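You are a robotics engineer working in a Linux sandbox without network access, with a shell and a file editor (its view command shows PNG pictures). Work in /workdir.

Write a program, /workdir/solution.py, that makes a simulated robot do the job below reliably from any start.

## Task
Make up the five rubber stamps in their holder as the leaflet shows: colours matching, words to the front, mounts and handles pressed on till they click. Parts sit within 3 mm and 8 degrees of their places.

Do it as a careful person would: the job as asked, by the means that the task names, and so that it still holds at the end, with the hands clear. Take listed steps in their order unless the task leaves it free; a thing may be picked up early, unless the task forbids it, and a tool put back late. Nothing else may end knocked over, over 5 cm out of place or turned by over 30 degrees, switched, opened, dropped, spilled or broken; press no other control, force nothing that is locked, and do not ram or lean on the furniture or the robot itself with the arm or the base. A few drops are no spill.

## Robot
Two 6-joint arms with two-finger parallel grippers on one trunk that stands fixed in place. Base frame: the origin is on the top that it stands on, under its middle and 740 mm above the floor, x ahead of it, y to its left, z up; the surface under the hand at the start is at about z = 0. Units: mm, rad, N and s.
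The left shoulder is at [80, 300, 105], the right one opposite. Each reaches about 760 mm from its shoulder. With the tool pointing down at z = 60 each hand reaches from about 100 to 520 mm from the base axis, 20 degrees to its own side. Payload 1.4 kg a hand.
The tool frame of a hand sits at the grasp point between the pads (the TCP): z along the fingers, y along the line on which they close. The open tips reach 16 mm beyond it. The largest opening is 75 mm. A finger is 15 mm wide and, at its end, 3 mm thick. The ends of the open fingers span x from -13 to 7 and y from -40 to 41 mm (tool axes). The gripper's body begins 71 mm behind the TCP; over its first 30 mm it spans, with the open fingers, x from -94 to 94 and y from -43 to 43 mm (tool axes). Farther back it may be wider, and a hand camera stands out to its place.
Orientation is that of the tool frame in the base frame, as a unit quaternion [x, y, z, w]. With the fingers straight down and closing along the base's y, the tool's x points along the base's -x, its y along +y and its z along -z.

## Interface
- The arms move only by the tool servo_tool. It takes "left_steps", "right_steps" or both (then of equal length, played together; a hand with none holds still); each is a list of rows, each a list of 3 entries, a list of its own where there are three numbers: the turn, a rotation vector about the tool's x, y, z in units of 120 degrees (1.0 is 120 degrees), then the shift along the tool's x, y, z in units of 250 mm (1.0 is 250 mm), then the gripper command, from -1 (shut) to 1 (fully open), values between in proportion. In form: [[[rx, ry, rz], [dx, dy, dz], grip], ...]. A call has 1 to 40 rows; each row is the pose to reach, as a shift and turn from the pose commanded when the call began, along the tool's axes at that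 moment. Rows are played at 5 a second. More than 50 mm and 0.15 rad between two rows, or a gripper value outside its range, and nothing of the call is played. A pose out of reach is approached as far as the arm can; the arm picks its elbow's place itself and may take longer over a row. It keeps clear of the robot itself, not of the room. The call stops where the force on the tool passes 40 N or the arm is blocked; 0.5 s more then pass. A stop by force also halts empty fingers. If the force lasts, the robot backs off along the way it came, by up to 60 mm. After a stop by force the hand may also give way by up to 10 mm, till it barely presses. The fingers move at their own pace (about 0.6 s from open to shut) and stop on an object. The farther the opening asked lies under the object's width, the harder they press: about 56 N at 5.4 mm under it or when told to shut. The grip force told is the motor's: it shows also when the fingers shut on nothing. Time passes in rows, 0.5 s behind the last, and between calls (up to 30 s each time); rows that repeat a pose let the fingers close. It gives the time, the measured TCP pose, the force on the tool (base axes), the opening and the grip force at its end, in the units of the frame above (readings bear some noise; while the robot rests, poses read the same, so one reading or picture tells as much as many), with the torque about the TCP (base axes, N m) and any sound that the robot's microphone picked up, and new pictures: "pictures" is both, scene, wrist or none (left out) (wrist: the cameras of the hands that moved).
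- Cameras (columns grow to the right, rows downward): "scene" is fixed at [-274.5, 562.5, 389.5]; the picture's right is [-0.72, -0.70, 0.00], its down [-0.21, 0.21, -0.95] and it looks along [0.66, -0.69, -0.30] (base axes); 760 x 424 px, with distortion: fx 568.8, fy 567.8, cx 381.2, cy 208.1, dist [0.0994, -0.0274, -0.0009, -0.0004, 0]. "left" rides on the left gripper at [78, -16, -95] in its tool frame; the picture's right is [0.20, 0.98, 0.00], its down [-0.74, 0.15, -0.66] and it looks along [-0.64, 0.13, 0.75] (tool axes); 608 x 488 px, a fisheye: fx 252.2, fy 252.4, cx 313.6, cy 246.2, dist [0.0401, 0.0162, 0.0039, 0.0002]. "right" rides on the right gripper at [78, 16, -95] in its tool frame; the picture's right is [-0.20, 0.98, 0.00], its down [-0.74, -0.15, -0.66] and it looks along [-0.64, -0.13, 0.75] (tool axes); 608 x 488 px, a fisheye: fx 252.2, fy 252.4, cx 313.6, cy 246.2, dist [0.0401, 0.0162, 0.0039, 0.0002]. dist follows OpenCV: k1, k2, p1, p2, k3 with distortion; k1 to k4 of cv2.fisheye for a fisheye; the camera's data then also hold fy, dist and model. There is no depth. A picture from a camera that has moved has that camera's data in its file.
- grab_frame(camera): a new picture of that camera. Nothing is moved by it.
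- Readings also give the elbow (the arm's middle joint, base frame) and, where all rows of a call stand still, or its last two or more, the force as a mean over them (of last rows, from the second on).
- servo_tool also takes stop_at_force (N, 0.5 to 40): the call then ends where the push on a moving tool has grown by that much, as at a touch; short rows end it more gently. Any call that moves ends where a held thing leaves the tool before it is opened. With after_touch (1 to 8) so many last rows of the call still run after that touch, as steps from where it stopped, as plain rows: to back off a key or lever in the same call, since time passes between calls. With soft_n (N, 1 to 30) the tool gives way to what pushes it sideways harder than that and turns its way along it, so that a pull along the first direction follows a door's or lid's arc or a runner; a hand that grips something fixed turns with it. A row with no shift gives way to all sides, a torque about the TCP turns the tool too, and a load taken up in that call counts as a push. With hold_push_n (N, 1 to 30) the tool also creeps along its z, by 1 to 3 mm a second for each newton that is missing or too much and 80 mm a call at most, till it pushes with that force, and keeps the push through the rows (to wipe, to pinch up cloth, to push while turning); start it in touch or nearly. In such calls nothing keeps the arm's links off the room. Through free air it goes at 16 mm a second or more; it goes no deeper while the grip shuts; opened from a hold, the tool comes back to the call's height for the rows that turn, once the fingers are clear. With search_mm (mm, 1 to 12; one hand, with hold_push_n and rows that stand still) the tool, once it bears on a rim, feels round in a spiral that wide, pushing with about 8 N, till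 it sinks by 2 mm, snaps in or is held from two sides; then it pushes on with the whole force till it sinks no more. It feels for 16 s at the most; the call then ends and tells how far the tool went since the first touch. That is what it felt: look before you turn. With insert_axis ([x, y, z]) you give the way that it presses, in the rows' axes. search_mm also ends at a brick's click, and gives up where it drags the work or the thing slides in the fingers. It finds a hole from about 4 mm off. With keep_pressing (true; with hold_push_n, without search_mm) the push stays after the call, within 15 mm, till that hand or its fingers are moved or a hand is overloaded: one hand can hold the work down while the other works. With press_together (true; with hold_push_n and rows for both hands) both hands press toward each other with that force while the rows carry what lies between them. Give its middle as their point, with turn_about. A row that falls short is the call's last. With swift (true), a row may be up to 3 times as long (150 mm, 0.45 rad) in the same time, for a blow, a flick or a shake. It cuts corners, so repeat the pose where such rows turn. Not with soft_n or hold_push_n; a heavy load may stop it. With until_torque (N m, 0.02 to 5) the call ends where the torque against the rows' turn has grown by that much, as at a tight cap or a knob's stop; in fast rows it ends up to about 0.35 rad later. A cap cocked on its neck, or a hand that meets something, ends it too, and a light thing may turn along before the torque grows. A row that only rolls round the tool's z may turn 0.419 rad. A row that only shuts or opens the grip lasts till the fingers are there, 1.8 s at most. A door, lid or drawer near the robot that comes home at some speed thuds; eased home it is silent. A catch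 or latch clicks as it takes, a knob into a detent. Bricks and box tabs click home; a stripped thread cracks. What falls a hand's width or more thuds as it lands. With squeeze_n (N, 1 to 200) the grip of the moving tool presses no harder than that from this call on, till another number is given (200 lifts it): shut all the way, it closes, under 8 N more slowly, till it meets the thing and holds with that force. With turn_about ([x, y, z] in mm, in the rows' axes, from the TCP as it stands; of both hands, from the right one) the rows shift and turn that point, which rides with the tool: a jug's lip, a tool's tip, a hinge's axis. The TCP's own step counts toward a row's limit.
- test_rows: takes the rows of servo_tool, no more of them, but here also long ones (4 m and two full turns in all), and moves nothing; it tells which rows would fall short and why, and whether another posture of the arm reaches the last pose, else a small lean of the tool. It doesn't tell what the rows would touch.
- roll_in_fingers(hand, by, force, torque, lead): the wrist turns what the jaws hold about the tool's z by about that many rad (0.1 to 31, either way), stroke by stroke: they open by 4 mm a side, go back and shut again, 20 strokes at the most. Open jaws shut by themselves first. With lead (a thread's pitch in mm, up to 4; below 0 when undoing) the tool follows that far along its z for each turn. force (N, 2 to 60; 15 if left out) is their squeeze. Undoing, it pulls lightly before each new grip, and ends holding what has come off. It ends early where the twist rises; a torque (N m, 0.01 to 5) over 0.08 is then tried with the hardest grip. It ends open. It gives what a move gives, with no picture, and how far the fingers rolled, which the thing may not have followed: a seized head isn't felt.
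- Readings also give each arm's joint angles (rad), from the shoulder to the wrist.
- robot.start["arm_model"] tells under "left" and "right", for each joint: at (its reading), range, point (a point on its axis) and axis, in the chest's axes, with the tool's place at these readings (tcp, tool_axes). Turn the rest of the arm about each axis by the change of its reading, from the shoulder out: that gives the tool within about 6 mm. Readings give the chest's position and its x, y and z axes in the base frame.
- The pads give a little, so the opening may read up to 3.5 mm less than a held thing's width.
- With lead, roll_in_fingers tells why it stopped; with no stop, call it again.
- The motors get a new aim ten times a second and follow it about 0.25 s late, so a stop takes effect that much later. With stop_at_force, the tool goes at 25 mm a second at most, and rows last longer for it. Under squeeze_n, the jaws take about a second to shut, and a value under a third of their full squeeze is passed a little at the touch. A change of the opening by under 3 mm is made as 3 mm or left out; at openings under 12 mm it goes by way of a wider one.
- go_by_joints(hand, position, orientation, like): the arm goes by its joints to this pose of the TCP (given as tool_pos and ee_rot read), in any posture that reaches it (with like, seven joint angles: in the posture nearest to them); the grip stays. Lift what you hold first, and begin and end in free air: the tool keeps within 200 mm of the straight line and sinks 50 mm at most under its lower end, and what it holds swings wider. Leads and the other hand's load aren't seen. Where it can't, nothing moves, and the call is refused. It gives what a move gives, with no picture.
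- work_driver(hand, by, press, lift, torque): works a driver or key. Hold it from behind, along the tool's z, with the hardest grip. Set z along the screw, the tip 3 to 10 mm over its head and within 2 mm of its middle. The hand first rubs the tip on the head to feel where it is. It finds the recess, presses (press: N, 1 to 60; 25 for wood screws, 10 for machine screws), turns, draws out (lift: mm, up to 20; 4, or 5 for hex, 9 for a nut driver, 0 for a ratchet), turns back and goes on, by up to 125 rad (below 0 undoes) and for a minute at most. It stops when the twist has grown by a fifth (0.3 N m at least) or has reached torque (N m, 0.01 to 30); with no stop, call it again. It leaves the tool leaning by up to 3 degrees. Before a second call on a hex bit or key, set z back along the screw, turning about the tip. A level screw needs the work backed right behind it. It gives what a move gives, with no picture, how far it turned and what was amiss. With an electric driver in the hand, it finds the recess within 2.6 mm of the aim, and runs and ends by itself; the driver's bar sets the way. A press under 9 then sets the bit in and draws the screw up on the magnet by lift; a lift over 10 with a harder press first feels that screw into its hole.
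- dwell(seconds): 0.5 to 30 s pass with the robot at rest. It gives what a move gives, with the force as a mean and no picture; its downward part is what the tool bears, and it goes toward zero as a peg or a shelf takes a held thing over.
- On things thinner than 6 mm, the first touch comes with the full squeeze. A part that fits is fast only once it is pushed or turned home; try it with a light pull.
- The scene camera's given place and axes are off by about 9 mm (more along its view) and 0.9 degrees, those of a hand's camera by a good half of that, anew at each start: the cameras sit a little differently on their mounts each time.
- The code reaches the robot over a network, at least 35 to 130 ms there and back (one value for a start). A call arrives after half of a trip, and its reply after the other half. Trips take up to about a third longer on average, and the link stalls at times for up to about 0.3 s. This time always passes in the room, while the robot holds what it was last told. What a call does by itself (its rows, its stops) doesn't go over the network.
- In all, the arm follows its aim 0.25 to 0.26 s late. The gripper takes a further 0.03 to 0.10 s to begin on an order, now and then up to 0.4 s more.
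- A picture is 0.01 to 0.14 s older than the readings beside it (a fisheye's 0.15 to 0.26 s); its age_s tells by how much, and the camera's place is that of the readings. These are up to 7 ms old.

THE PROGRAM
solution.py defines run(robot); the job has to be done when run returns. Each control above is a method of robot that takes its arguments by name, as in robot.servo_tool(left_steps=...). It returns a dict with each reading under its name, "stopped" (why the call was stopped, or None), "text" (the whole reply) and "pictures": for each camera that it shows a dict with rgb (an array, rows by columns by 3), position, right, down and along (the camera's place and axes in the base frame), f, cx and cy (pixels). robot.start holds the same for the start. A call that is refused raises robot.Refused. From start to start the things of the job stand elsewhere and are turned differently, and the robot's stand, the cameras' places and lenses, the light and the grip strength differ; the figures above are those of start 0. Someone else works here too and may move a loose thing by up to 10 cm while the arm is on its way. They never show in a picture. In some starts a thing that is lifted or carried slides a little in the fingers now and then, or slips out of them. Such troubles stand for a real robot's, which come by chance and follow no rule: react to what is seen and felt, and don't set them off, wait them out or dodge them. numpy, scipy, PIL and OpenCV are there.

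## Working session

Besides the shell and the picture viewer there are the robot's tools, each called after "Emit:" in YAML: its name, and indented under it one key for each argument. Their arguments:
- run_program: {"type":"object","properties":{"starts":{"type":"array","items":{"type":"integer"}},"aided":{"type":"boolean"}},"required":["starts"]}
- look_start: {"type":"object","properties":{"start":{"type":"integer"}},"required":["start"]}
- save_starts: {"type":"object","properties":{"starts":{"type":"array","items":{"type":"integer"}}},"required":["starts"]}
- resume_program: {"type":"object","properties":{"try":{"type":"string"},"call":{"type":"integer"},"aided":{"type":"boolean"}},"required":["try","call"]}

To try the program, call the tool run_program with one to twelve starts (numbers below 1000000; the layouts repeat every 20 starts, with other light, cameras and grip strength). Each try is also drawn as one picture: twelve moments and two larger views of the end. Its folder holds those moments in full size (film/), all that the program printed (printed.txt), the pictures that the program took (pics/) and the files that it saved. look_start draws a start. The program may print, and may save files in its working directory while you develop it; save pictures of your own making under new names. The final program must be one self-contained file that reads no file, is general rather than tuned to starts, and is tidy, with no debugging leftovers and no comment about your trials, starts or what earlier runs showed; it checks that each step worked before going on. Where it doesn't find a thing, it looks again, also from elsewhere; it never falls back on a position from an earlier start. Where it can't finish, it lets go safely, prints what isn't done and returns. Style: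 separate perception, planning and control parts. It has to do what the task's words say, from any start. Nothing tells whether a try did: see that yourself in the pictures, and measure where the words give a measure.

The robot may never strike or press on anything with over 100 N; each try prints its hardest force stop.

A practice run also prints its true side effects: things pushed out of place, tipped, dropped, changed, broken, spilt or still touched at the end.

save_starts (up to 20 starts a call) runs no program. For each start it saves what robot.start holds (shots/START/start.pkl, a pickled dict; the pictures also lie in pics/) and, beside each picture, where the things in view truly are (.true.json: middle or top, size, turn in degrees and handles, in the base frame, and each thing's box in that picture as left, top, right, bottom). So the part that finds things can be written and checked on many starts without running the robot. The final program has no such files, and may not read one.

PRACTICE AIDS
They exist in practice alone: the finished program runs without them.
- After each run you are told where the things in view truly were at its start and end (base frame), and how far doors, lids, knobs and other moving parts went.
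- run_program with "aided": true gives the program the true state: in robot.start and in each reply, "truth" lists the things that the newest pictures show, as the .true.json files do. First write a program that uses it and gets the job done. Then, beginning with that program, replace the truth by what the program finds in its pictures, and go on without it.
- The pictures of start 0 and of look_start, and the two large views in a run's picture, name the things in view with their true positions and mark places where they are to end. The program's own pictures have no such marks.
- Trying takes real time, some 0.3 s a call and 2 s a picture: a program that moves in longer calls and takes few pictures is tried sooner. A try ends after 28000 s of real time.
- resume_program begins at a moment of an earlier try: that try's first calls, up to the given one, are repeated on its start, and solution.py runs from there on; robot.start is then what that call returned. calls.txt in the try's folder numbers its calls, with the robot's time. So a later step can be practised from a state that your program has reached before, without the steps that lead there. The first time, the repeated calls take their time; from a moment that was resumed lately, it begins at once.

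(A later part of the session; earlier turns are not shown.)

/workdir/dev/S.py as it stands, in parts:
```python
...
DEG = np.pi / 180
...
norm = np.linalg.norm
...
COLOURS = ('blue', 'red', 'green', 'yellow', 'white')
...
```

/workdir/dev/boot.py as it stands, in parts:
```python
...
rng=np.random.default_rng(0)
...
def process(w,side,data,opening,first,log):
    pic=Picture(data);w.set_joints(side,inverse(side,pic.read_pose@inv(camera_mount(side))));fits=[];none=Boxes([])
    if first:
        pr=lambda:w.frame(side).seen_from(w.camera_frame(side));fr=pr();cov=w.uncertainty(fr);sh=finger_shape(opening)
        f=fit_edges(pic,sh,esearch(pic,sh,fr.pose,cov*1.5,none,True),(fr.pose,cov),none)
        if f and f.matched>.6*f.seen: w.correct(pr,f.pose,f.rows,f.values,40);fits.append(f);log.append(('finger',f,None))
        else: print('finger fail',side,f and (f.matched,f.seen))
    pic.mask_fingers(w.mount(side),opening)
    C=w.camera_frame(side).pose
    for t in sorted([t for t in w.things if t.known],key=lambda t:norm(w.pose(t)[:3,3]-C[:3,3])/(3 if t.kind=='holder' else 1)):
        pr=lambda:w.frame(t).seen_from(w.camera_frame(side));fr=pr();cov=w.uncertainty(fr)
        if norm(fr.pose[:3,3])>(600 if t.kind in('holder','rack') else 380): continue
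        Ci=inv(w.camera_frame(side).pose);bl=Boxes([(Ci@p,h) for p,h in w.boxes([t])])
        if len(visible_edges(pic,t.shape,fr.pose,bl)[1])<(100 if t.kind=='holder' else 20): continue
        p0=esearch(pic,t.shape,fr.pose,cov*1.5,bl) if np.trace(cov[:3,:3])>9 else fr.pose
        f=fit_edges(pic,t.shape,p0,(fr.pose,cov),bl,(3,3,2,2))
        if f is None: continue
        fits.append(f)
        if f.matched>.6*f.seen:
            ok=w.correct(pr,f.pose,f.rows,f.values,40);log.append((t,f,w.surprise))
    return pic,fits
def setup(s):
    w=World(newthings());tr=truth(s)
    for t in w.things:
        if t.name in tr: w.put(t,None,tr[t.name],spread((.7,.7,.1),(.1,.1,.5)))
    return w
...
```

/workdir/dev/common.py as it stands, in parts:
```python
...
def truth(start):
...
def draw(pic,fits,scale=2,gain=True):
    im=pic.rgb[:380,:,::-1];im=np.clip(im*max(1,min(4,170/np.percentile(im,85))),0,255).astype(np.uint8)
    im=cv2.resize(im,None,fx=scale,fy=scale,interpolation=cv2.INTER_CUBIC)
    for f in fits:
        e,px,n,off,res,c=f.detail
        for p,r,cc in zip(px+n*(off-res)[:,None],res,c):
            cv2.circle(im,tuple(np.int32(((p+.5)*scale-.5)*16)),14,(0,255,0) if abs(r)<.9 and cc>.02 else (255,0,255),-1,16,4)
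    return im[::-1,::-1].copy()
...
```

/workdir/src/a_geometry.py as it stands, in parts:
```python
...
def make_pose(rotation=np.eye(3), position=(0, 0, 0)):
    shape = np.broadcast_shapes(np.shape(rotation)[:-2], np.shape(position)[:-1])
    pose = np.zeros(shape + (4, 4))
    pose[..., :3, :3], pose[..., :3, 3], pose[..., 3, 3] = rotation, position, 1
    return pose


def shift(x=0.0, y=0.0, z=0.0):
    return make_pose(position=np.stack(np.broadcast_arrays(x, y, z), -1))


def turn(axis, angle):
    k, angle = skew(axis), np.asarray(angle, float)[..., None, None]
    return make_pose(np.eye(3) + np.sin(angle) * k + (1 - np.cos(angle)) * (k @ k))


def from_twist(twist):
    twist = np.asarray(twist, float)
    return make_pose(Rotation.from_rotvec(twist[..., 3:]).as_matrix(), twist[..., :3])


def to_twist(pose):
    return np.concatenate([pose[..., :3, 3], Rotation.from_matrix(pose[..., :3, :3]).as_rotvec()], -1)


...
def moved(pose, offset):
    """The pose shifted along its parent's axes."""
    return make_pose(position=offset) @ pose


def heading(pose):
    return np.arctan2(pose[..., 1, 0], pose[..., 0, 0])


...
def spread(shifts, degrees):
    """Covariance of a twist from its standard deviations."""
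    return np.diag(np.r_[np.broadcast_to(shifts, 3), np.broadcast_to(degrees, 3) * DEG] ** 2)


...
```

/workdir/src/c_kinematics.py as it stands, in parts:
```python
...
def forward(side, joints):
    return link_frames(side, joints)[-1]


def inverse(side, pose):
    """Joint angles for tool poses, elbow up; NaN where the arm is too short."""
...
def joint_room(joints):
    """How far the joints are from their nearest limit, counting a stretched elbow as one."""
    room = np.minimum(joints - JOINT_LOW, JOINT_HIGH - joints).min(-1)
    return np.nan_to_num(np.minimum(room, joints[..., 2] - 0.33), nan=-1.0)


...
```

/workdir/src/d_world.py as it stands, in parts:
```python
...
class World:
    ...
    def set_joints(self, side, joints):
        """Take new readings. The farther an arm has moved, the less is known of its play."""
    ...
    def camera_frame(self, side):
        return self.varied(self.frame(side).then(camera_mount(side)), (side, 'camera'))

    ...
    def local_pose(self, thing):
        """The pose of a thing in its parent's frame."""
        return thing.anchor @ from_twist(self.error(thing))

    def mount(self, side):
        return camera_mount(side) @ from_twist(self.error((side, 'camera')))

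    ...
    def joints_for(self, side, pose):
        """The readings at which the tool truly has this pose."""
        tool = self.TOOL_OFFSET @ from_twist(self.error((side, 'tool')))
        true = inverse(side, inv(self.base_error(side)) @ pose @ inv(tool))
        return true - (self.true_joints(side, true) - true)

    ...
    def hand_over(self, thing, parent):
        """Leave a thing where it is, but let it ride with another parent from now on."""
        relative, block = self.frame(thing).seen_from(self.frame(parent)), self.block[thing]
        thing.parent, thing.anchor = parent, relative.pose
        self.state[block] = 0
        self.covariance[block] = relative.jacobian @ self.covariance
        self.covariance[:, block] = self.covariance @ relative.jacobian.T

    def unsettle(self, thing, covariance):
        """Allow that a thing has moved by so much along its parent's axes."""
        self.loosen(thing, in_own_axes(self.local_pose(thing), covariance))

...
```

View /workdir/pics/m.png

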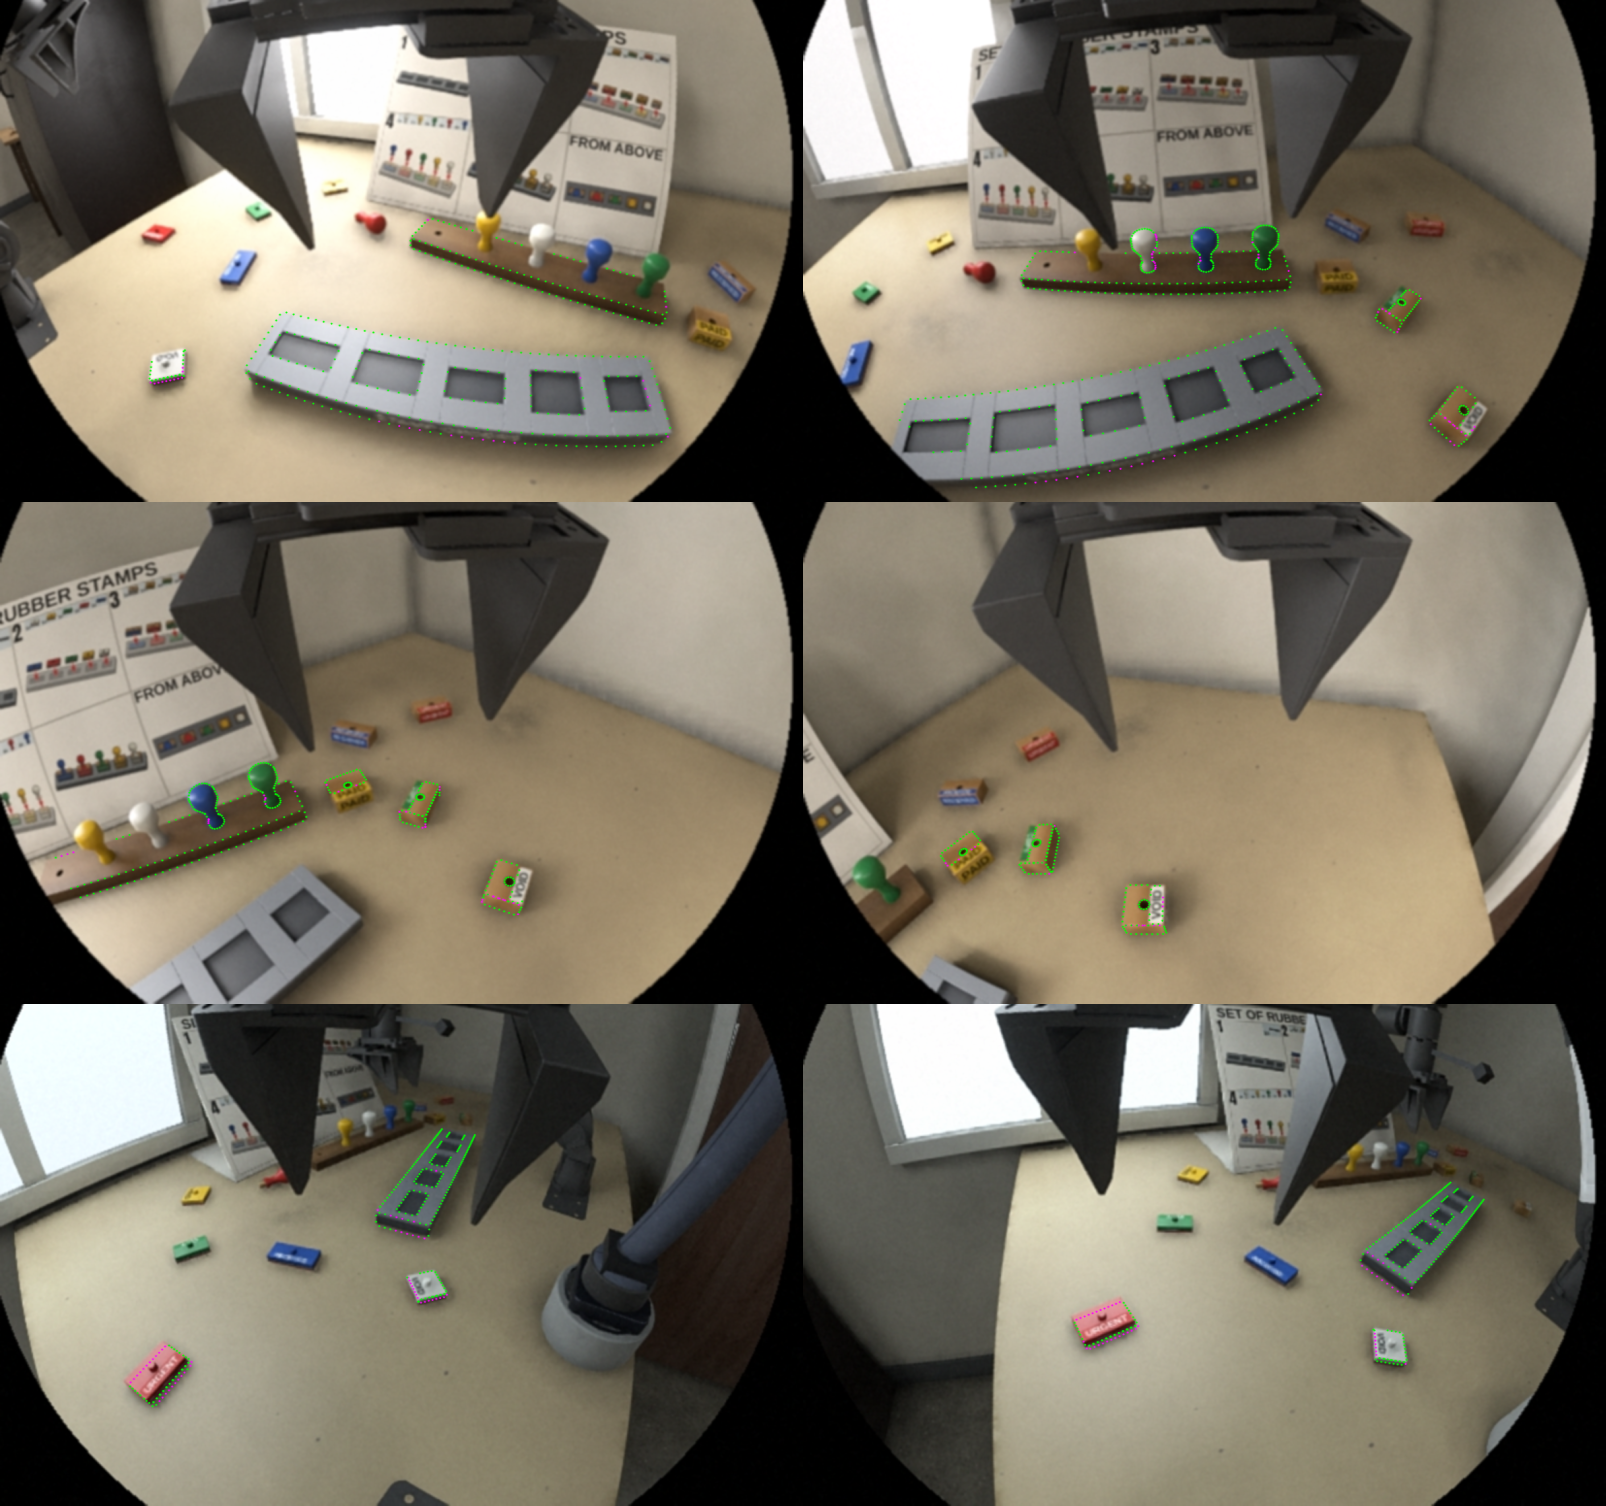

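```bash
cd /workdir; (python dev/boot.py 21 25 27 29 32 33 & python dev/boot.py 35 36 37 38 39; wait); python - <<'E'
import sys;sys.path.insert(0,'dev')
from common import *
for s in range(20):
    t=truth(s);r=lambda n:int(norm(t[n][:2,3]-[60,-300])) if n in t else 0
    print(s,int(heading(t['holder'])/DEG),[(c[0],r(c+' die'),r(c+' mount'),r(c+' handle')) for c in COLOURS])
E
```

```text
35 38 surprise [ 2.9   6.65 11.23] [('left', [-0.1, 0.0, 1.1, -1.9, 0.1, -0.9]), ('right', [-0.5, 0.5, -0.9, -2.0, -1.8, 0.4])]
finger fail left (25, 54)
finger fail left (28, 69)
finger fail left (20, 54)
36 36 surprise [2.19 4.92 7.21] [('left', [-0.2, -0.2, -0.1, -4.3, 2.2, -2.5]), ('right', [0.9, 0.9, -0.1, 0.3, 2.3, -2.0])]
37 43 surprise [1.37 3.77 7.85] [('left', [-0.2, 0.4, 0.1, 2.5, 2.5, 4.1]), ('right', [0.1, 0.5, 0.7, 1.6, 0.2, -0.5])]
38 39 surprise [ 3.5   8.46 11.95] [('left', [0.1, -0.0, 0.7, -0.5, 0.2, -1.2]), ('right', [0.7, 0.2, -0.2, 2.6, 0.7, 1.2])]
39 27 surprise [ 4.18  8.31 12.24] [('left', [0.1, 0.7, 0.4, -0.7, 2.4, -5.6]), ('right', [1.0, 0.6, -0.8, -6.0, -0.2, -2.2])]
finger fail left (36, 71)
finger fail left (24, 54)
finger fail left (34, 71)
finger fail left (44, 74)
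finger fail left (33, 74)
21 31 surprise [2.95 8.1  9.21] [('left', [1.3, 2.6, 0.2, -7.0, 0.1, 3.7]), ('right', [-0.2, 0.1, -0.4, 4.2, -1.3, -2.3])]
25 24 surprise [2.23 5.24 8.91] [('left', [-1.1, 1.0, -0.3, -4.7, -0.4, -0.8]), ('right', [0.1, 0.0, 0.4, 0.4, 1.0, 1.0])]
27 22 surprise [ 1.44  8.42 58.03] [('left', [-1.7, -4.2, 1.0, 3.4, -1.3, -1.1]), ('right', [0.9, 0.6, 0.1, -0.9, 2.1, 1.4])]
29 39 surprise [2.08 3.79 7.82] [('left', [-0.3, 0.6, 0.6, 0.8, -0.4, 1.9]), ('right', [0.2, 0.5, 0.4, -2.4, -0.4, 0.6])]
finger fail left (35, 70)
finger fail left (25, 54)
finger fail left (23, 54)
finger fail left (37, 74)
finger fail left (32, 74)
finger fail left (42, 74)
32 37 surprise [ 2.11  6.5  14.05] [('left', [0.4, 1.0, 0.6, -3.1, -1.1, -1.5]), ('right', [-0.1, 0.7, 0.2, 1.3, -1.3, -0.2])]
finger fail left (30, 54)
finger fail left (38, 64)
finger fail left (36, 65)
33 43 surprise [ 2.09  5.39 22.87] [('left', [1.2, 3.6, -0.5, -3.3, 3.6, 5.1]), ('right', [0.4, 0.6, -0.3, -0.1, 1.7, 1.2])]
0 -79 [('b', 455, 464, 374), ('r', 612, 501, 0), ('g', 579, 329, 370), ('y', 608, 363, 408), ('w', 352, 231, 386)]
1 -44 [('b', 461, 536, 411), ('r', 169, 597, 417), ('g', 471, 428, 428), ('y', 395, 417, 406), ('w', 562, 512, 404)]
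2 -39 [('b', 454, 531, 386), ('r', 422, 535, 378), ('g', 358, 370, 408), ('y', 571, 479, 370), ('w', 455, 505, 373)]
3 -77 [('b', 587, 383, 342), ('r', 577, 391, 387), ('g', 621, 182, 349), ('y', 478, 259, 361), ('w', 468, 313, 347)]
4 -92 [('b', 581, 492, 364), ('r', 260, 481, 393), ('g', 491, 292, 375), ('y', 593, 372, 374), ('w', 463, 393, 363)]
5 -84 [('b', 533, 377, 384), ('r', 722, 449, 455), ('g', 655, 140, 380), ('y', 726, 380, 424), ('w', 352, 332, 400)]
6 -83 [('b', 633, 0, 355), ('r', 206, 444, 405), ('g', 454, 256, 358), ('y', 412, 443, 379), ('w', 451, 0, 362)]
7 -95 [('b', 243, 442, 393), ('r', 478, 433, 431), ('g', 635, 329, 0), ('y', 532, 435, 409), ('w', 584, 268, 397)]
8 -90 [('b', 288, 495, 351), ('r', 579, 436, 393), ('g', 157, 281, 357), ('y', 454, 419, 370), ('w', 630, 352, 355)]
9 -87 [('b', 199, 486, 341), ('r', 402, 488, 376), ('g', 538, 286, 350), ('y', 622, 402, 353), ('w', 397, 408, 341)]
10 -110 [('b', 739, 417, 366), ('r', 509, 407, 462), ('g', 593, 326, 349), ('y', 726, 412, 424), ('w', 445, 244, 391)]
11 -90 [('b', 455, 352, 309), ('r', 379, 485, 410), ('g', 575, 107, 294), ('y', 676, 336, 369), ('w', 496, 152, 334)]
12 -45 [('b', 464, 492, 435), ('r', 421, 592, 429), ('g', 394, 265, 455), ('y', 196, 428, 423), ('w', 449, 493, 425)]
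13 -44 [('b', 428, 440, 347), ('r', 528, 520, 350), ('g', 422, 222, 368), ('y', 146, 457, 338), ('w', 486, 425, 337)]
14 -89 [('b', 482, 503, 347), ('r', 576, 487, 0), ('g', 420, 237, 352), ('y', 527, 348, 370), ('w', 199, 415, 353)]
15 -41 [('b', 511, 576, 399), ('r', 467, 630, 371), ('g', 321, 420, 427), ('y', 156, 530, 370), ('w', 545, 489, 380)]
16 -40 [('b', 368, 535, 385), ('r', 402, 643, 336), ('g', 560, 408, 418), ('y', 166, 509, 342), ('w', 0, 442, 359)]
17 -86 [('b', 222, 443, 355), ('r', 372, 515, 0), ('g', 582, 267, 364), ('y', 530, 355, 369), ('w', 467, 444, 357)]
18 -44 [('b', 0, 497, 376), ('r', 434, 535, 326), ('g', 410, 426, 410), ('y', 444, 454, 331), ('w', 423, 407, 349)]
19 141 [('b', 453, 567, 351), ('r', 411, 541, 341), ('g', 439, 309, 0), ('y', 499, 451, 0), ('w', 373, 456, 337)]
```

```bash
cd /workdir; cat > dev/exp1.py <<'E'
from boot import *
class Hand:
    def __init__(s,robot,side,w):
        s.r=robot;s.side=side;s.w=w;s.grip=1.;s.take(robot.start);s.log=[];s.n=0
    def take(s,r):
        s.last=r;s.q=np.delete(r[s.side+'_joint angles'],2)*([-1,1,1,1,1,1] if s.side=='left' else 1)
        s.read=make_pose(Rotation.from_quat(r[s.side+'_ee_rot']).as_matrix(),r[s.side+'_tool_pos']);s.q=inverse(s.side,s.read)
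        s.w.set_joints(s.side,s.q);s.width=r[s.side+'_gripper_width']
    def pose(s): return s.w.pose(s.side)
    def rows(s,poses,**k):
        tw=to_twist(inv(s.read)@np.array(poses))
        r=s.r.servo_tool(**{s.side+'_steps':[[(t[3:]/(120*DEG)).tolist(),(t[:3]/250).tolist(),float(s.grip)] for t in tw]},**k);s.take(r);return r
    def go(s,M,step=40,hold=0,**k):
        q=s.w.joints_for(s.side,M);assert joint_room(q)>0,(q,M);G=forward(s.side,q)
        t=to_twist(inv(s.read)@G);n=int(max(1,np.ceil(norm(t[:3])/step),np.ceil(norm(t[3:])/.13)))
        return s.rows([s.read@from_twist(t*f) for f in list(np.arange(1,n+1)/n)+[1]*hold],**k)
    def route(s,M):
        q=s.w.joints_for(s.side,M);assert joint_room(q)>0,(q,M)
        n=int(max(2,np.ceil(abs(q-s.q).sum()/.1)));n=min(n,39);s.rows(forward(s.side,s.q+(q-s.q)*(np.arange(1,n+1)/n)[:,None]))
    def err(s,M):
        p=s.pose();return np.r_[p[:3,3]-M[:3,3],Rotation.from_matrix(p[:3,:3]@M[:3,:3].T).as_rotvec()/DEG]
    def settle(s,M,tol=.35,n=5,tag='',**k):
        out=[]
        for i in range(n):
            r=s.go(M,**k);e=s.err(M);out.append(str(e.round(1)))
            if norm(e[:2])<tol and abs(e[2])<2*tol and norm(e[3:])<.5 or r['stopped']: break
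        print('  settle',tag,*out,r['stopped'] or '')
    def jaw(s,w,**k):
        s.grip=-1 if w is None else w/37.5-1;r=s.rows([s.read]*2,**k);print('  jaw',w,s.width,r[s.side+'_grip_force'],r['stopped'] or '')
    def look(s,tag='',first=False):
        s.r.dwell(seconds=.5);d=s.r.grab_frame(camera=s.side)['pictures'][s.side];log=[];pic,fits=process(s.w,s.side,d,s.width,first,log)
        C=s.w.camera_frame(s.side).pose
        s.log.append(dict(tag=tag,side=s.side,data=d,width=s.width,mount=s.w.mount(s.side),C=C,poses={t.name:s.w.pose(t) for t in s.w.things if t.known}))
        cv2.imwrite('v%02d_%s.jpg'%(s.n,tag),draw(pic,fits));s.n+=1
        print(' look',s.n-1,tag,[(t if isinstance(t,str) else t.name,f.matched,f.seen,su and round(float(su))) for t,f,su in log if isinstance(t,str) or t.kind=='holder' or t.colour==s.col])
    def say(s,tag):
        r=s.last;print('  >',tag,'t',r['time'],'F',r[s.side+'_ft_force'],r['stopped'],[l for l in r['text'].split('\n') if not l.startswith(('left','right','chest','time'))])
def polar(side,az,r,z,lean): return shift(*ARM_BASE[side][:2],0)@turn(Z,az*DEG)@shift(r,0,z)@turn(Y,-lean*DEG)@DOWN
def up(M,z): return moved(M,(0,0,z))
def run(robot):
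    s=int(os.getcwd().split('start')[-1].split('_')[0]);w=setup(s);a=Hand(robot,'right',w);T={t.name:t for t in w.things};H=T['holder']
    col={0:'white',8:'green',14:'green',4:'white',9:'white',3:'yellow'}[s%20];a.col=col
    try: job(robot,w,a,T,H,col)
    finally: pickle.dump(a.log,open('log.pkl','wb'))
def job(robot,w,a,T,H,col):
    process(w,'right',robot.start['pictures']['right'],a.width,True,[])
    a.route(polar('right',0,240,140,15))
    for az,r,z,l in((36,220,195,22),(4,220,195,22),(0,200,130,0),(45,200,130,0)): a.route(polar('right',az,r,z,l));a.look('survey',True)
    below=H;seat=shift(POCKET_X[col],0,21-POCKET_DEPTH)
    for kind,h,nxt in(('die',5+15.4,shift(z=10)),('mount',5+15.4,shift(z=8)),('handle',52,None)):
        t=T[col+' '+kind];print('==',t.name)
        best=None
        for k in range(4):
            G=shift(z=h)@turn(Z,k*90*DEG)@DOWN
            m=min(joint_room(w.joints_for('right',up(P@G,dz))) for P in(w.pose(t),w.pose(below)@seat) for dz in(0,45))
            sc=min(m,.2)-.1*abs(w.joints_for('right',w.pose(below)@seat@G)[5])
            if best is None or sc>best[0]:best=(sc,G,k)
        G=best[1];width=27 if kind=='handle' else FOOTPRINT[col][1-best[2]%2];print('k',best[2],best[0])
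        a.grip=1.;M=w.pose(t)@G;a.route(up(M,125-M[2,3]) if kind!='handle' else up(M,60));w.unsettle(t,spread((1,1,0),(0,0,1)));a.look('far')
        a.go(up(w.pose(t)@G,45));a.look('near');a.go(up(w.pose(t)@G,25));a.look('nearer')
        a.jaw(width+14);a.settle(up(w.pose(t)@G,12),tag='above');a.settle(w.pose(t)@G,tag='grasp',step=6);a.look('around')
        a.jaw(None);w.hand_over(t,'right');w.unsettle(t,spread((1,1.5,.7),(1.5,1.5,2)));a.look('shut');print('in hand',to_twist(G@w.local_pose(t))/[1,1,1,DEG,DEG,DEG])
        a.go(up(a.pose(),30),step=10);w.unsettle(t,spread(.5,1));a.look('lifted');print('in hand',to_twist(G@w.local_pose(t))/[1,1,1,DEG,DEG,DEG],a.width)
        goal=lambda dz:w.pose(below)@seat@shift(z=dz)@(turn(Z,0) )@inv(w.local_pose(t))
        a.go(up(a.pose(),125-a.pose()[2,3]));a.route(goal(40));w.unsettle(t,spread(.5,1));a.look('over');print('in hand',to_twist(G@w.local_pose(t))/[1,1,1,DEG,DEG,DEG],a.width)
        dep={'die':5,'mount':6,'handle':10}[kind]
        rel=lambda:to_twist(inv(w.pose(below)@seat)@w.pose(t))/[1,1,1,DEG,DEG,DEG]
        for dz in(dep+12,dep+3):
            a.settle(goal(dz),tag=str(dz));print('  before',rel());a.look('hover');print('  after ',rel())
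        a.settle(goal(dep+2),tag='last');print('  rel',rel());a.say('hover')
        for dz in (dep-1.5,1,-1,-3):
            r=a.go(goal(dz),step=1.5,stop_at_force=8);print('  rel',rel());a.say('down')
            if r['stopped']:break
        a.look('down');print('  rel',rel())
        if kind!='die' :
            for F in(12,20,30):
                a.rows([a.read]*8,hold_push_n=F);print('  rel',rel());a.say('push %d'%F)
                if 'click' in a.last['text']:break
            w.unsettle(t,spread(.5,1));a.look('pushed');print('  rel',rel())
        w.hand_over(t,below);a.jaw(width+10);w.unsettle(t,spread(1,1.5));a.look('open');print('  rel',rel())
        a.go(up(a.pose(),30),step=10);a.jaw(75);a.look('left');print('  rel',rel())
        a.go(up(a.pose(),125-a.pose()[2,3]));a.look('left');print('  rel',rel())
        below=t;seat=nxt
E
cat > solution.py <<'E'
import sys;sys.path.insert(0,'/workdir/dev')
from exp1 import run
E
```

```text
(no output)
```

Emit:
run_program:
  starts: [0]

```text
start 0: the program ran to its end; ended at 221 s after 216 calls; force stops 0; side effects: none; picture: runs/010_start0/film.png
truly, at the start (base frame, mm): stamp holder middle [271.0, -198.0, 10.0], turned -79.0 degrees; blue stamp die middle [309.0, 81.0, 8.0], turned -158.0 degrees; red stamp die middle [294.0, 266.0, 8.0], turned -77.0 degrees; green stamp die middle [417.0, 156.0, 8.0], turned 70.0 degrees; yellow stamp die middle [530.0, 87.0, 8.0], turned 134.0 degrees; white stamp die middle [166.0, 36.0, 8.0], turned 140.0 degrees; received stamp mount middle [480.0, -498.0, 9.0], turned -151.0 degrees; blue stamp handle middle [434.0, -303.0, 35.0], turned -98.0 degrees; urgent stamp mount middle [452.0, -612.0, 9.0], turned -113.0 degrees; red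 stamp handle middle [458.0, -19.0, 11.0], turned 113.0 degrees; copy stamp mount middle [334.0, -483.0, 9.0], turned 118.0 degrees; green stamp handle middle [425.0, -364.0, 35.0], turned -98.0 degrees; paid stamp mount middle [396.0, -439.0, 9.0], turned -102.0 degrees; yellow stamp handle middle [450.0, -180.0, 35.0], turned -98.0 degrees; void stamp mount middle [216.0, -471.0, 9.0], turned -68.0 degrees; white stamp handle middle [442.0, -241.0, 35.0], turned -98.0 degrees
truly, at the end (base frame, mm): stamp holder middle [271.0, -198.0, 10.0], turned -79.0 degrees; blue stamp die middle [309.0, 81.0, 8.0], turned -158.0 degrees; red stamp die middle [294.0, 266.0, 8.0], turned -77.0 degrees; green stamp die middle [417.0, 156.0, 8.0], turned 70.0 degrees; yellow stamp die middle [530.0, 87.0, 8.0], turned 134.0 degrees; white stamp die middle [298.0, -333.0, 24.0], turned -79.0 degrees; received stamp mount middle [480.0, -498.0, 9.0], turned -151.0 degrees; blue stamp handle middle [434.0, -303.0, 35.0], turned -98.0 degrees; urgent stamp mount middle [452.0, -612.0, 9.0], turned -113.0 degrees; red stamp handle middle [458.0, -19.0, 11.0], turned 113.0 degrees; copy stamp mount middle [334.0, -483.0, 9.0], turned 118.0 degrees; green stamp handle middle [425.0, -364.0, 35.0], turned -98.0 degrees; paid stamp mount middle [396.0, -439.0, 9.0], turned -102.0 degrees; yellow stamp handle middle [450.0, -180.0, 35.0], turned -98.0 degrees; void stamp mount middle [298.0, -333.0, 35.0], turned -80.0 degrees; white stamp handle middle [298.0, -333.0, 63.0], turned -80.0 degrees
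te die', 14, 20, 6)]
in hand [-0.71 -0.55  2.19 -0.78  0.36  0.04]
 look 36 lifted [('white handle', 25, 31, 5), ('white die', 19, 22, 5)]
in hand [-1.1  -0.68  3.26 -1.37 -0.28  0.05] 25.4
 look 37 over [('white handle', 24, 31, 1), ('white mount', 39, 58, 4)]
in hand [-0.85 -0.39  3.17 -1.05 -0.46  0.03] 25.4
  settle 22 [ 1.5 -1.1  2.2 -0.2 -0.5  0.2] [-1.1 -0.5 -1.2  0.   0.   0.1] [-1.3  0.3 -1.8  0.1  0.3  0.1] [ 0.3  1.5 -0.1 -0.   0.1 -0.3] [ 0.4  1.1 -0.4  0.   0.   0.1] 
  before [-1.07  0.51 21.53 -0.    0.04  0.07]
 look 38 hover [('white handle', 27, 31, 1)]
  after  [-0.88  0.05 21.42 -0.14  0.19 -0.12]
  settle 13 [ 1.  -1.6  2.9 -0.1 -0.4 -0.1] [ 0.7 -0.6  1.8 -0.  -0.4  0.2] [ 1.  -0.4  1.6  0.1 -0.3 -0.3] [ 1.1 -0.3  1.4 -0.2 -0.2 -0.1] [ 0.9 -0.2  1.4 -0.2 -0.5 -0.1] 
  before [ 0.63  1.34 14.31  0.45 -0.32 -0.09]
 look 39 hover [('white handle', 26, 31, 1), ('white mount', 26, 39, 1)]
  after  [ 0.44  1.76 13.9   0.58 -0.44 -0.33]
  settle last [ 0.7 -0.   2.1 -0.2 -0.7 -0. ] [ 1.2 -0.1  2.   0.1 -0.3  0.2] [ 1.2 -0.4  1.7  0.2 -0.4  0. ] [ 1.2 -0.2  1.6  0.2 -0.4 -0.1] [ 1.1  0.   1.5  0.1 -0.5  0. ] 
  rel [ 0.17  1.68 13.41  0.54 -0.03  0.01]
  > hover t 199.4 F [0.3, -1.8, 12.6] None []
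  rel [ 0.    1.89 13.18  0.54 -0.03  0.17]
  > down t 200.8 F [-0.2, -1.3, 15.1] None []
  rel [-2.89  1.42 14.52  0.83  0.34 -0.16]
  > down t 202.7 F [-0.1, -0.1, 0.0] stopped in row 7 (right hand): the force on the tool changed by as much as was asked; the commanded pose now lies on the row's line, as far along as the tool got ["stopped in row 7 (right hand): the force on the tool changed by as much as was asked; the commanded pose now lies on the row's line, as far along as the tool got"]
 look 40 down [('white handle', 19, 31, 3), ('white mount', 27, 40, 6)]
  rel [-3.22  1.18 14.99  0.83  0.35 -0.15]
  rel [-3.01  1.31  5.36  0.79  0.41  0.01]
  > push 12 t 206.2 F [-1.3, -2.4, 11.4] None []
  rel [-3.2   2.42  3.85  1.35  0.27 -0.06]
  > push 20 t 208.3 F [-2.5, -3.3, 18.7] None []
  rel [-4.65  2.47 -2.19  1.7   0.56 -0.07]
  > push 30 t 210.5 F [-6.5, -3.4, 28.9] None ['heard: snap']
 look 41 pushed [('white mount', 26, 35, 10)]
  rel [-2.47  3.61 -1.35  1.93  0.17 -0.59]
  jaw 37 37.4 0.1 
 look 42 open []
  rel [-2.55  3.62 -1.42  1.92  0.19 -0.5 ]
  jaw 75 74.9 0.0 
 look 43 left [('white mount', 21, 31, 4)]
  rel [-2.51  3.62 -1.5   1.98  0.04 -0.57]
 look 44 left [('white mount', 21, 30, 3)]
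  rel [-2.48  3.62 -1.53  2.02 -0.06 -0.62]
```

```bash
cd /workdir; sed 's/stopped in row.*/STOP/' runs/010_start0/printed.txt | head -105 | cut -c1-260
```

```text
 look 0 survey [('finger', 70, 74, None), ('holder', 208, 233, 3), ('white handle', 34, 54, 3)]
 look 1 survey [('finger', 68, 74, None), ('holder', 158, 172, 3), ('white handle', 38, 56, 4)]
 look 2 survey [('finger', 72, 74, None), ('holder', 195, 208, 1)]
 look 3 survey [('finger', 72, 74, None), ('holder', 197, 221, 3), ('white handle', 35, 52, 4)]
== white die
k 0 0.09109864314644332
 look 4 far [('white die', 29, 30, 5)]
 look 5 near [('white die', 41, 44, 4)]
 look 6 nearer [('white die', 44, 44, 0)]
  jaw 44 44.1 0.1 
  settle above [ 0.2  1.6  1.3 -0.2 -0.1  0.1] [-0.3 -0.1 -1.4 -0.4  0.  -0.1] [ 0.6 -0.8 -1.5 -0.1  0.  -0.1] [ 0.3 -1.  -1.4 -0.1  0.  -0.1] [ 0.3  0.8 -0.4  0.1 -0.   0.1] 
  settle grasp [ 0.5  1.5  5.9  0.6 -0.2 -0.1] [ 0.  -0.2 -1.2  0.1  0.2 -0.1] [-1.1 -0.  -1.   0.   0.1  0.2] [-0.3 -0.7 -0.6 -0.1 -0.1  0.1] [ 0.4  0.   0.3 -0.  -0.1 -0.1] 
 look 7 around [('white die', 44, 44, 0)]
  jaw None 28.9 56.4 
 look 8 shut [('white die', 28, 29, 0)]
in hand [ 0.32 -0.01 -0.55  0.01 -0.09  0.52]
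 look 9 lifted [('white die', 27, 29, 0)]
in hand [ 0.47 -0.07 -0.8   0.28 -0.15  0.72] 28.9
 look 10 over [('white die', 28, 28, 5)]
in hand [ 0.33  0.08 -0.34  0.19  1.45  0.35] 28.9
  settle 17 [-0.3  0.6  1.1  0.5 -0.2 -0.3] [-0.3 -1.   0.4 -0.1 -0.3 -0.3] [-0.9  0.6 -1.9 -0.1  0.4 -0. ] [ 0.1 -0.2 -0.5 -0.1  0.1 -0. ] 
  before [ 0.19  0.01 16.5  -0.09 -0.04 -0.02]
 look 11 hover [('white die', 26, 28, 2)]
  after  [ 0.01 -0.55 16.26  0.15  0.4   0.01]
  settle 8 [ 1.3 -0.7  2.7  0.  -0.7  0.1] [ 0.4  0.1 -1.1 -0.1  0.2  0.2] [ 0.2  0.9 -1.1  0.   0.2  0.2] [-0.8 -0.5 -1.3  0.   0.2 -0.1] [-0.2 -0.4  0.6 -0.1 -0.2 -0.3] 
  before [ 0.44 -0.21  8.57  0.13 -0.12 -0.25]
 look 12 hover [('white die', 21, 28, 1)]
  after  [-0.06 -0.5   8.28 -0.2  -0.01 -0.27]
  settle last [-0.6  0.2  1.6 -0.1  0.2 -0.2] [ 0.7  0.8  0.8 -0.  -0.1  0.1] [ 0.7  0.2  0.2  0.  -0.3  0. ] [-0.1  0.4 -0.4  0.2 -0.   0.1] [ 0.  -0.2 -0.9 -0.1  0.1  0.1] 
  rel [ 0.22 -0.03  6.1  -0.11 -0.09  0.11]
  > hover t 69.2 F [-1.3, -0.2, 0.4] None []
  rel [ 0.42  0.13  3.93  0.07 -0.1  -0.22]
  > down t 70.2 F [-0.2, -0.3, 0.1] None []
  rel [ 0.74  0.    2.13 -0.23  0.1  -0.07]
  > down t 71.1 F [1.3, -0.5, -0.3] None []
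  rel [ 0.09  0.24  1.25  0.01 -0.01  0.09]
  > down t 72.3 F [0.7, -1.6, 2.3] None []
  rel [-0.11  0.28  0.96  0.01 -0.01  0.09]
  > down t 73.4 F [1.4, -1.3, 8.4] None []
 look 13 down []
  rel [ 0.05 -0.15  1.02  0.02  0.05 -0.01]
  jaw 40 39.8 0.1 
 look 14 open [('white die', 31, 44, 1)]
  rel [ 0.07 -0.49  0.45 -0.64  1.07 -0.2 ]
  jaw 75 74.9 0.0 
 look 15 left [('white die', 44, 44, 5)]
  rel [ 0.04 -0.42  0.42 -0.54  0.41 -0.07]
 look 16 left [('white die', 30, 30, 6)]
  rel [-0.03 -0.33  0.48 -0.47  0.32 -0.02]
== white mount
k 1 0.17318541328014567
 look 17 far [('holder', 168, 179, 9), ('white mount', 43, 52, 2)]
 look 18 near [('holder', 90, 114, 5), ('white mount', 44, 52, 2)]
 look 19 nearer [('white mount', 55, 68, 1)]
  jaw 48 48.0 0.1 
  settle above [ 0.3 -1.   0.4 -0.2  0.3  0.3] [ 0.1 -0.1 -1.8  0.2 -0.1  0. ] [-0.5  0.2 -1.3  0.2  0.   0.1] [-0.1  0.3 -0.1  0.1 -0.1  0.2] 
  settle grasp [ 0.9 -0.4  2.7 -0.3 -0.2 -0.4] [-0.5 -0.3 -0.5 -0.1  0.1 -0.2] [-0.1  1.  -0.7  0.   0.2  0.1] [-0.4  0.8 -0.8  0.   0.2 -0. ] [-0.2  0.4 -0.9  0.2  0.   0.3] 
 look 20 around [('white mount', 60, 67, 6)]
  jaw None 33.1 56.1 
 look 21 shut [('holder', 89, 115, 3), ('white mount', 45, 49, 1)]
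in hand [ 0.21 -0.4   0.67  0.47 -0.07 -0.57]
 look 22 lifted [('holder', 112, 146, 1), ('white mount', 44, 48, 2)]
in hand [ 0.21  0.05  0.27  0.77 -0.15 -0.64] 33.1
 look 23 over [('holder', 125, 142, 2), ('white mount', 44, 49, 2), ('white die', 23, 33, 2)]
in hand [ 0.19 -0.41  0.61  0.74 -0.3   0.27] 33.1
  settle 18 [ 2.9  0.5  0.4 -0.4 -0.3  0.1] [-0.6  0.  -1.1  0.1  0.3 -0. ] [-0.6 -0.1 -1.1  0.1  0.3 -0. ] [-0.1  0.2  0.1 -0.   0.1  0.1] 
  before [-0.23 -0.03 18.08 -0.06 -0.03  0.08]
 look 24 hover [('holder', 109, 134, 1), ('white mount', 43, 48, 1), ('white die', 23, 30, 1)]
  after  [-0.82  1.24 17.81  0.03  0.37  0.34]
  settle 9 [ 1.5  0.7  3.2  0.  -0.5  0.3] [-0.8  0.3  0.8 -0.  -0.1 -0.2] [ 0.1  0.3  0.1 -0.  -0.2 -0.2] 
  before [-0.25  0.21  9.05  0.21 -0.06 -0.17]
 look 25 hover [('holder', 102, 126, 1), ('white mount', 43, 48, 0), ('white die', 19, 28, 4)]
  after  [-0.56  0.55  9.01 -0.11  0.03 -0.28]
  settle last [ 0.5 -0.4 -0.  -0.   0.1 -0.1] [ 0.3 -0.4 -0.4 -0.   0.1 -0.1] [-1.2  0.6 -0.8  0.1  0.2  0.1] [-1.2 -0.3 -0.9  0.1  0.2 -0. ] [ 0.7  0.1 -0.2 -0.  -0.  -0. ] 
  rel [ 0.02  0.67  7.77  0.03 -0.03 -0.02]
  > hover t 127.5 F [-3.1, 0.5, -0.7] None []
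  rel [ 0.52  1.33  5.99  0.24 -0.18 -0.02]
  > down t 128.7 F [-2.6, 1.2, -0.1] None []
  rel [ 0.75  0.13  1.3   0.23 -0.19  0.09]
  > down t 130.0 F [0.1, 0.1, 0.4] None []
  rel [-0.05  0.44 -0.41  0.14  0.05  0.09]
  > down t 131.0 F [0.6, 0.4, 2.0] None []
  rel [-0.24  0.45 -0.61  0.03  0.06  0.2 ]
  > down t 131.9 F [-0.3, 1.3, 3.8] None []
 look 26 down [('holder', 98, 119, 2), ('white mount', 44, 48, 1)]
  rel [-0.23  1.18 -0.48  0.17 -0.1  -0.09]
  rel [ 0.1   0.59 -1.55  0.17 -0.26  0.05]
  > push 12 t 135.5 F [1.0, -0.7, 12.7] None []
  rel [ 0.56  0.45 -2.86  0.39 -0.28 -0.06]
  > push 20 t 137.6 F [1.9, 0.2, 19.6] None ['heard: snap']
  rel [ 0.11 -1.54 -4.68  0.26 -0.39 -0.06]
  > push 30 t 139.8 F [2.2, 0.3, 28.4] None []
 look 27 pushed [('holder', 92, 118, 36), ('white mount', 37, 41, 0)]
  rel [ 0.48  0.83 -2.54  0.66 -0.41 -0.25]
  jaw 44 44.1 0.1 
 look 28 open [('holder', 93, 110, 26), ('white mount', 43, 63, 18)]
  rel [ 0.71  0.93 -1.04  5.94 -0.41 -0.92]
  jaw 75 74.9 0.1 
 look 29 left [('holder', 93, 113, 3), ('white mount', 43, 60, 1)]
  rel [ 0.58  1.   -1.12  6.08 -0.14 -0.76]
 look 30 left [('holder', 146, 149, 3), ('white mount', 46, 51, 11), ('white handle', 27, 42, 3)]
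  rel [ 0.59  1.41 -1.28  6.07 -0.36 -0.8 ]
== white handle
k 0 0.0936955319400646
 look 31 far [('white handle', 40, 43, 8)]
```

```bash
cd /workdir; cat > dev/crop.py <<'E'
import sys,glob,cv2,numpy as np
d=sys.argv[1];ims=[]
for k in sys.argv[2:]:
    f=glob.glob(f'/workdir/runs/{d}/v{int(k):02d}_*.jpg')[0];im=cv2.imread(f)[210:610,380:780].copy();cv2.putText(im,f.split('/')[-1][:-4],(5,15),0,.5,(255,0,255));ims.append(im)
while len(ims)%4: ims.append(ims[0]*0)
cv2.imwrite('/workdir/pics/m.png',np.vstack([np.hstack(ims[i:i+4]) for i in range(0,len(ims),4)]))
E
python dev/crop.py 010_start0 6 9 12 13 16 22 25 29 34 39 40 44
```

```text
(no output)
```

View /workdir/pics/m.png

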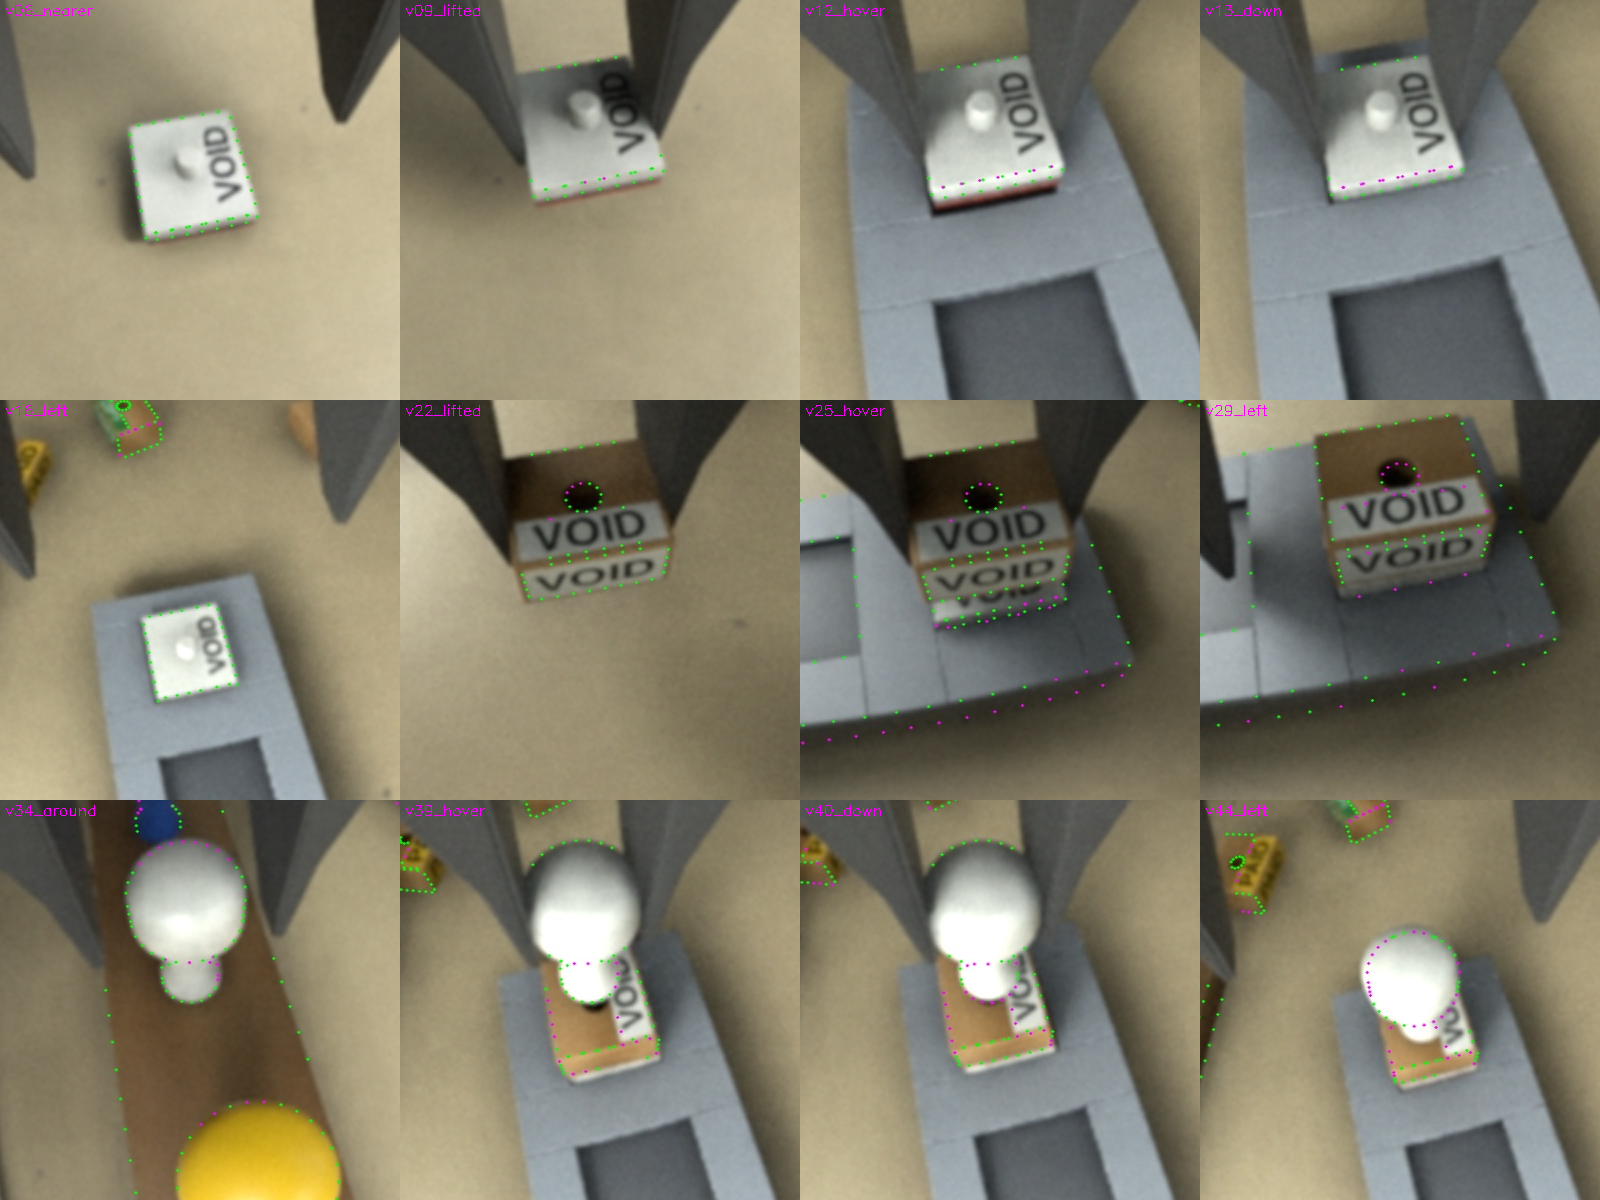

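```bash
cd /workdir; sed -i "s/<(100 if t.kind=='holder' else 20)/<(30 if t.kind=='holder' else 18)/" dev/boot.py; cat > dev/exp2.py <<'E'
from exp1 import *
import exp1
def job(robot,w,a,T,H,col):
    process(w,'right',robot.start['pictures']['right'],a.width,True,[])
    a.route(polar('right',0,240,140,15))
    for az,r,z,l in((36,220,195,22),(4,220,195,22),(0,200,130,0),(45,200,130,0)): a.route(polar('right',az,r,z,l));a.look('survey',True)
    a.route(polar('right',20,260,90,0))
    cmd=a.read.copy();c0=cmd.copy();fr=[];rng=np.random.default_rng(1);off=np.zeros(3)
    for i in range(90):
        sg=(.5,1,2,5)[i%4];off=off*.9+rng.normal(0,sg,3);new=moved(c0,off);t=to_twist(inv(cmd)@new)
        r=robot.servo_tool(right_steps=[[[0,0,0],(t[:3]/250).tolist(),1.]]*(1+i%2*(i>45)*3));cmd=new;a.take(r);q1=a.q.copy()
        if i%3==0: a.take(robot.dwell(seconds=1.))
        fr.append((inverse('right',cmd),q1,a.q.copy(),r['right_ft_force']))
    pickle.dump(fr,open('fr.pkl','wb'))
    below=H;seat=shift(POCKET_X[col],0,21-POCKET_DEPTH)
    for kind,h,nxt in(('die',5.5+15.4,shift(z=10)),('mount',5+15.4,shift(z=8)),('handle',52,None)):
        t=T[col+' '+kind];print('==',t.name)
        best=None
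        for k in range(4):
            G=shift(z=h)@turn(Z,k*90*DEG)@DOWN
            m=min(joint_room(w.joints_for('right',up(P@G,dz))) for P in(w.pose(t),w.pose(below)@seat) for dz in(0,45))
            sc=min(m,.2)-.1*abs(w.joints_for('right',w.pose(below)@seat@G)[5])
            if best is None or sc>best[0]:best=(sc,G,k)
        G=best[1];width=27 if kind=='handle' else FOOTPRINT[col][1-best[2]%2]
        a.grip=1.;M=w.pose(t)@G;a.route(up(M,125-M[2,3]) if kind!='handle' else up(M,60));w.unsettle(t,spread((1,1,0),(0,0,1)));a.look('far')
        a.go(up(w.pose(t)@G,30));a.look('near')
        a.jaw(width+14);a.go(up(w.pose(t)@G,12));a.go(w.pose(t)@G,step=6);a.go(w.pose(t)@G);a.look('around')
        a.jaw(None);w.hand_over(t,'right');w.unsettle(t,spread((1,1.5,.7),(1.5,1.5,2)))
        a.go(up(a.pose(),30),step=10);w.unsettle(t,spread(.5,1));a.look('lifted');print('in hand',to_twist(G@w.local_pose(t))/[1,1,1,DEG,DEG,DEG],a.width)
        goal=lambda dz:w.pose(below)@seat@shift(z=dz)@inv(w.local_pose(t))
        a.go(up(a.pose(),125-a.pose()[2,3]));a.route(goal(40));w.unsettle(t,spread(.5,1));a.look('over')
        dep={'die':5,'mount':6,'handle':10}[kind]
        rel=lambda:to_twist(inv(w.pose(below)@seat)@w.pose(t))/[1,1,1,DEG,DEG,DEG]
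        a.go(goal(dep+12));a.look('hover')
        for off in ((2.5,0),(0,-2.5),(-1.5,1.5),(0,0)) if kind=='die' else ((-2,2),):
            for i in range(3): a.go(moved(goal(dep+3),(*off,0)))
            w.unsettle(t,spread(.5,1));w.unsettle(H,spread((1,1,0),(0,0,.3)));a.look('hover');print('  rel',rel(),to_twist(G@w.local_pose(t))/[1,1,1,DEG,DEG,DEG],w.pose(H)[:2,3])
            a.rows([a.read]*3,hold_push_n=6 if kind=='die' else 30,search_mm=4);print('  rel',rel());a.say('search')
            if kind=='die' and off!=(0,0): a.go(up(a.pose(),12),step=4)
        a.take(robot.dwell(seconds=.5));a.say('dwell');print('  rel',rel())
        a.jaw(width+10);a.say('open');w.put(t,below,seat,spread(.4,.5))
        a.go(up(a.pose(),30),step=10);a.jaw(75);w.unsettle(H,spread((1,1,0),(0,0,.3)));a.look('left');print('  rel',rel())
        a.go(up(a.pose(),125-a.pose()[2,3]));a.look('left');print('  rel',rel())
        below=t;seat=nxt
exp1.job=job
E
cat > solution.py <<'E'
import sys;sys.path.insert(0,'/workdir/dev')
from exp2 import run
E
```

```text
(no output)
```

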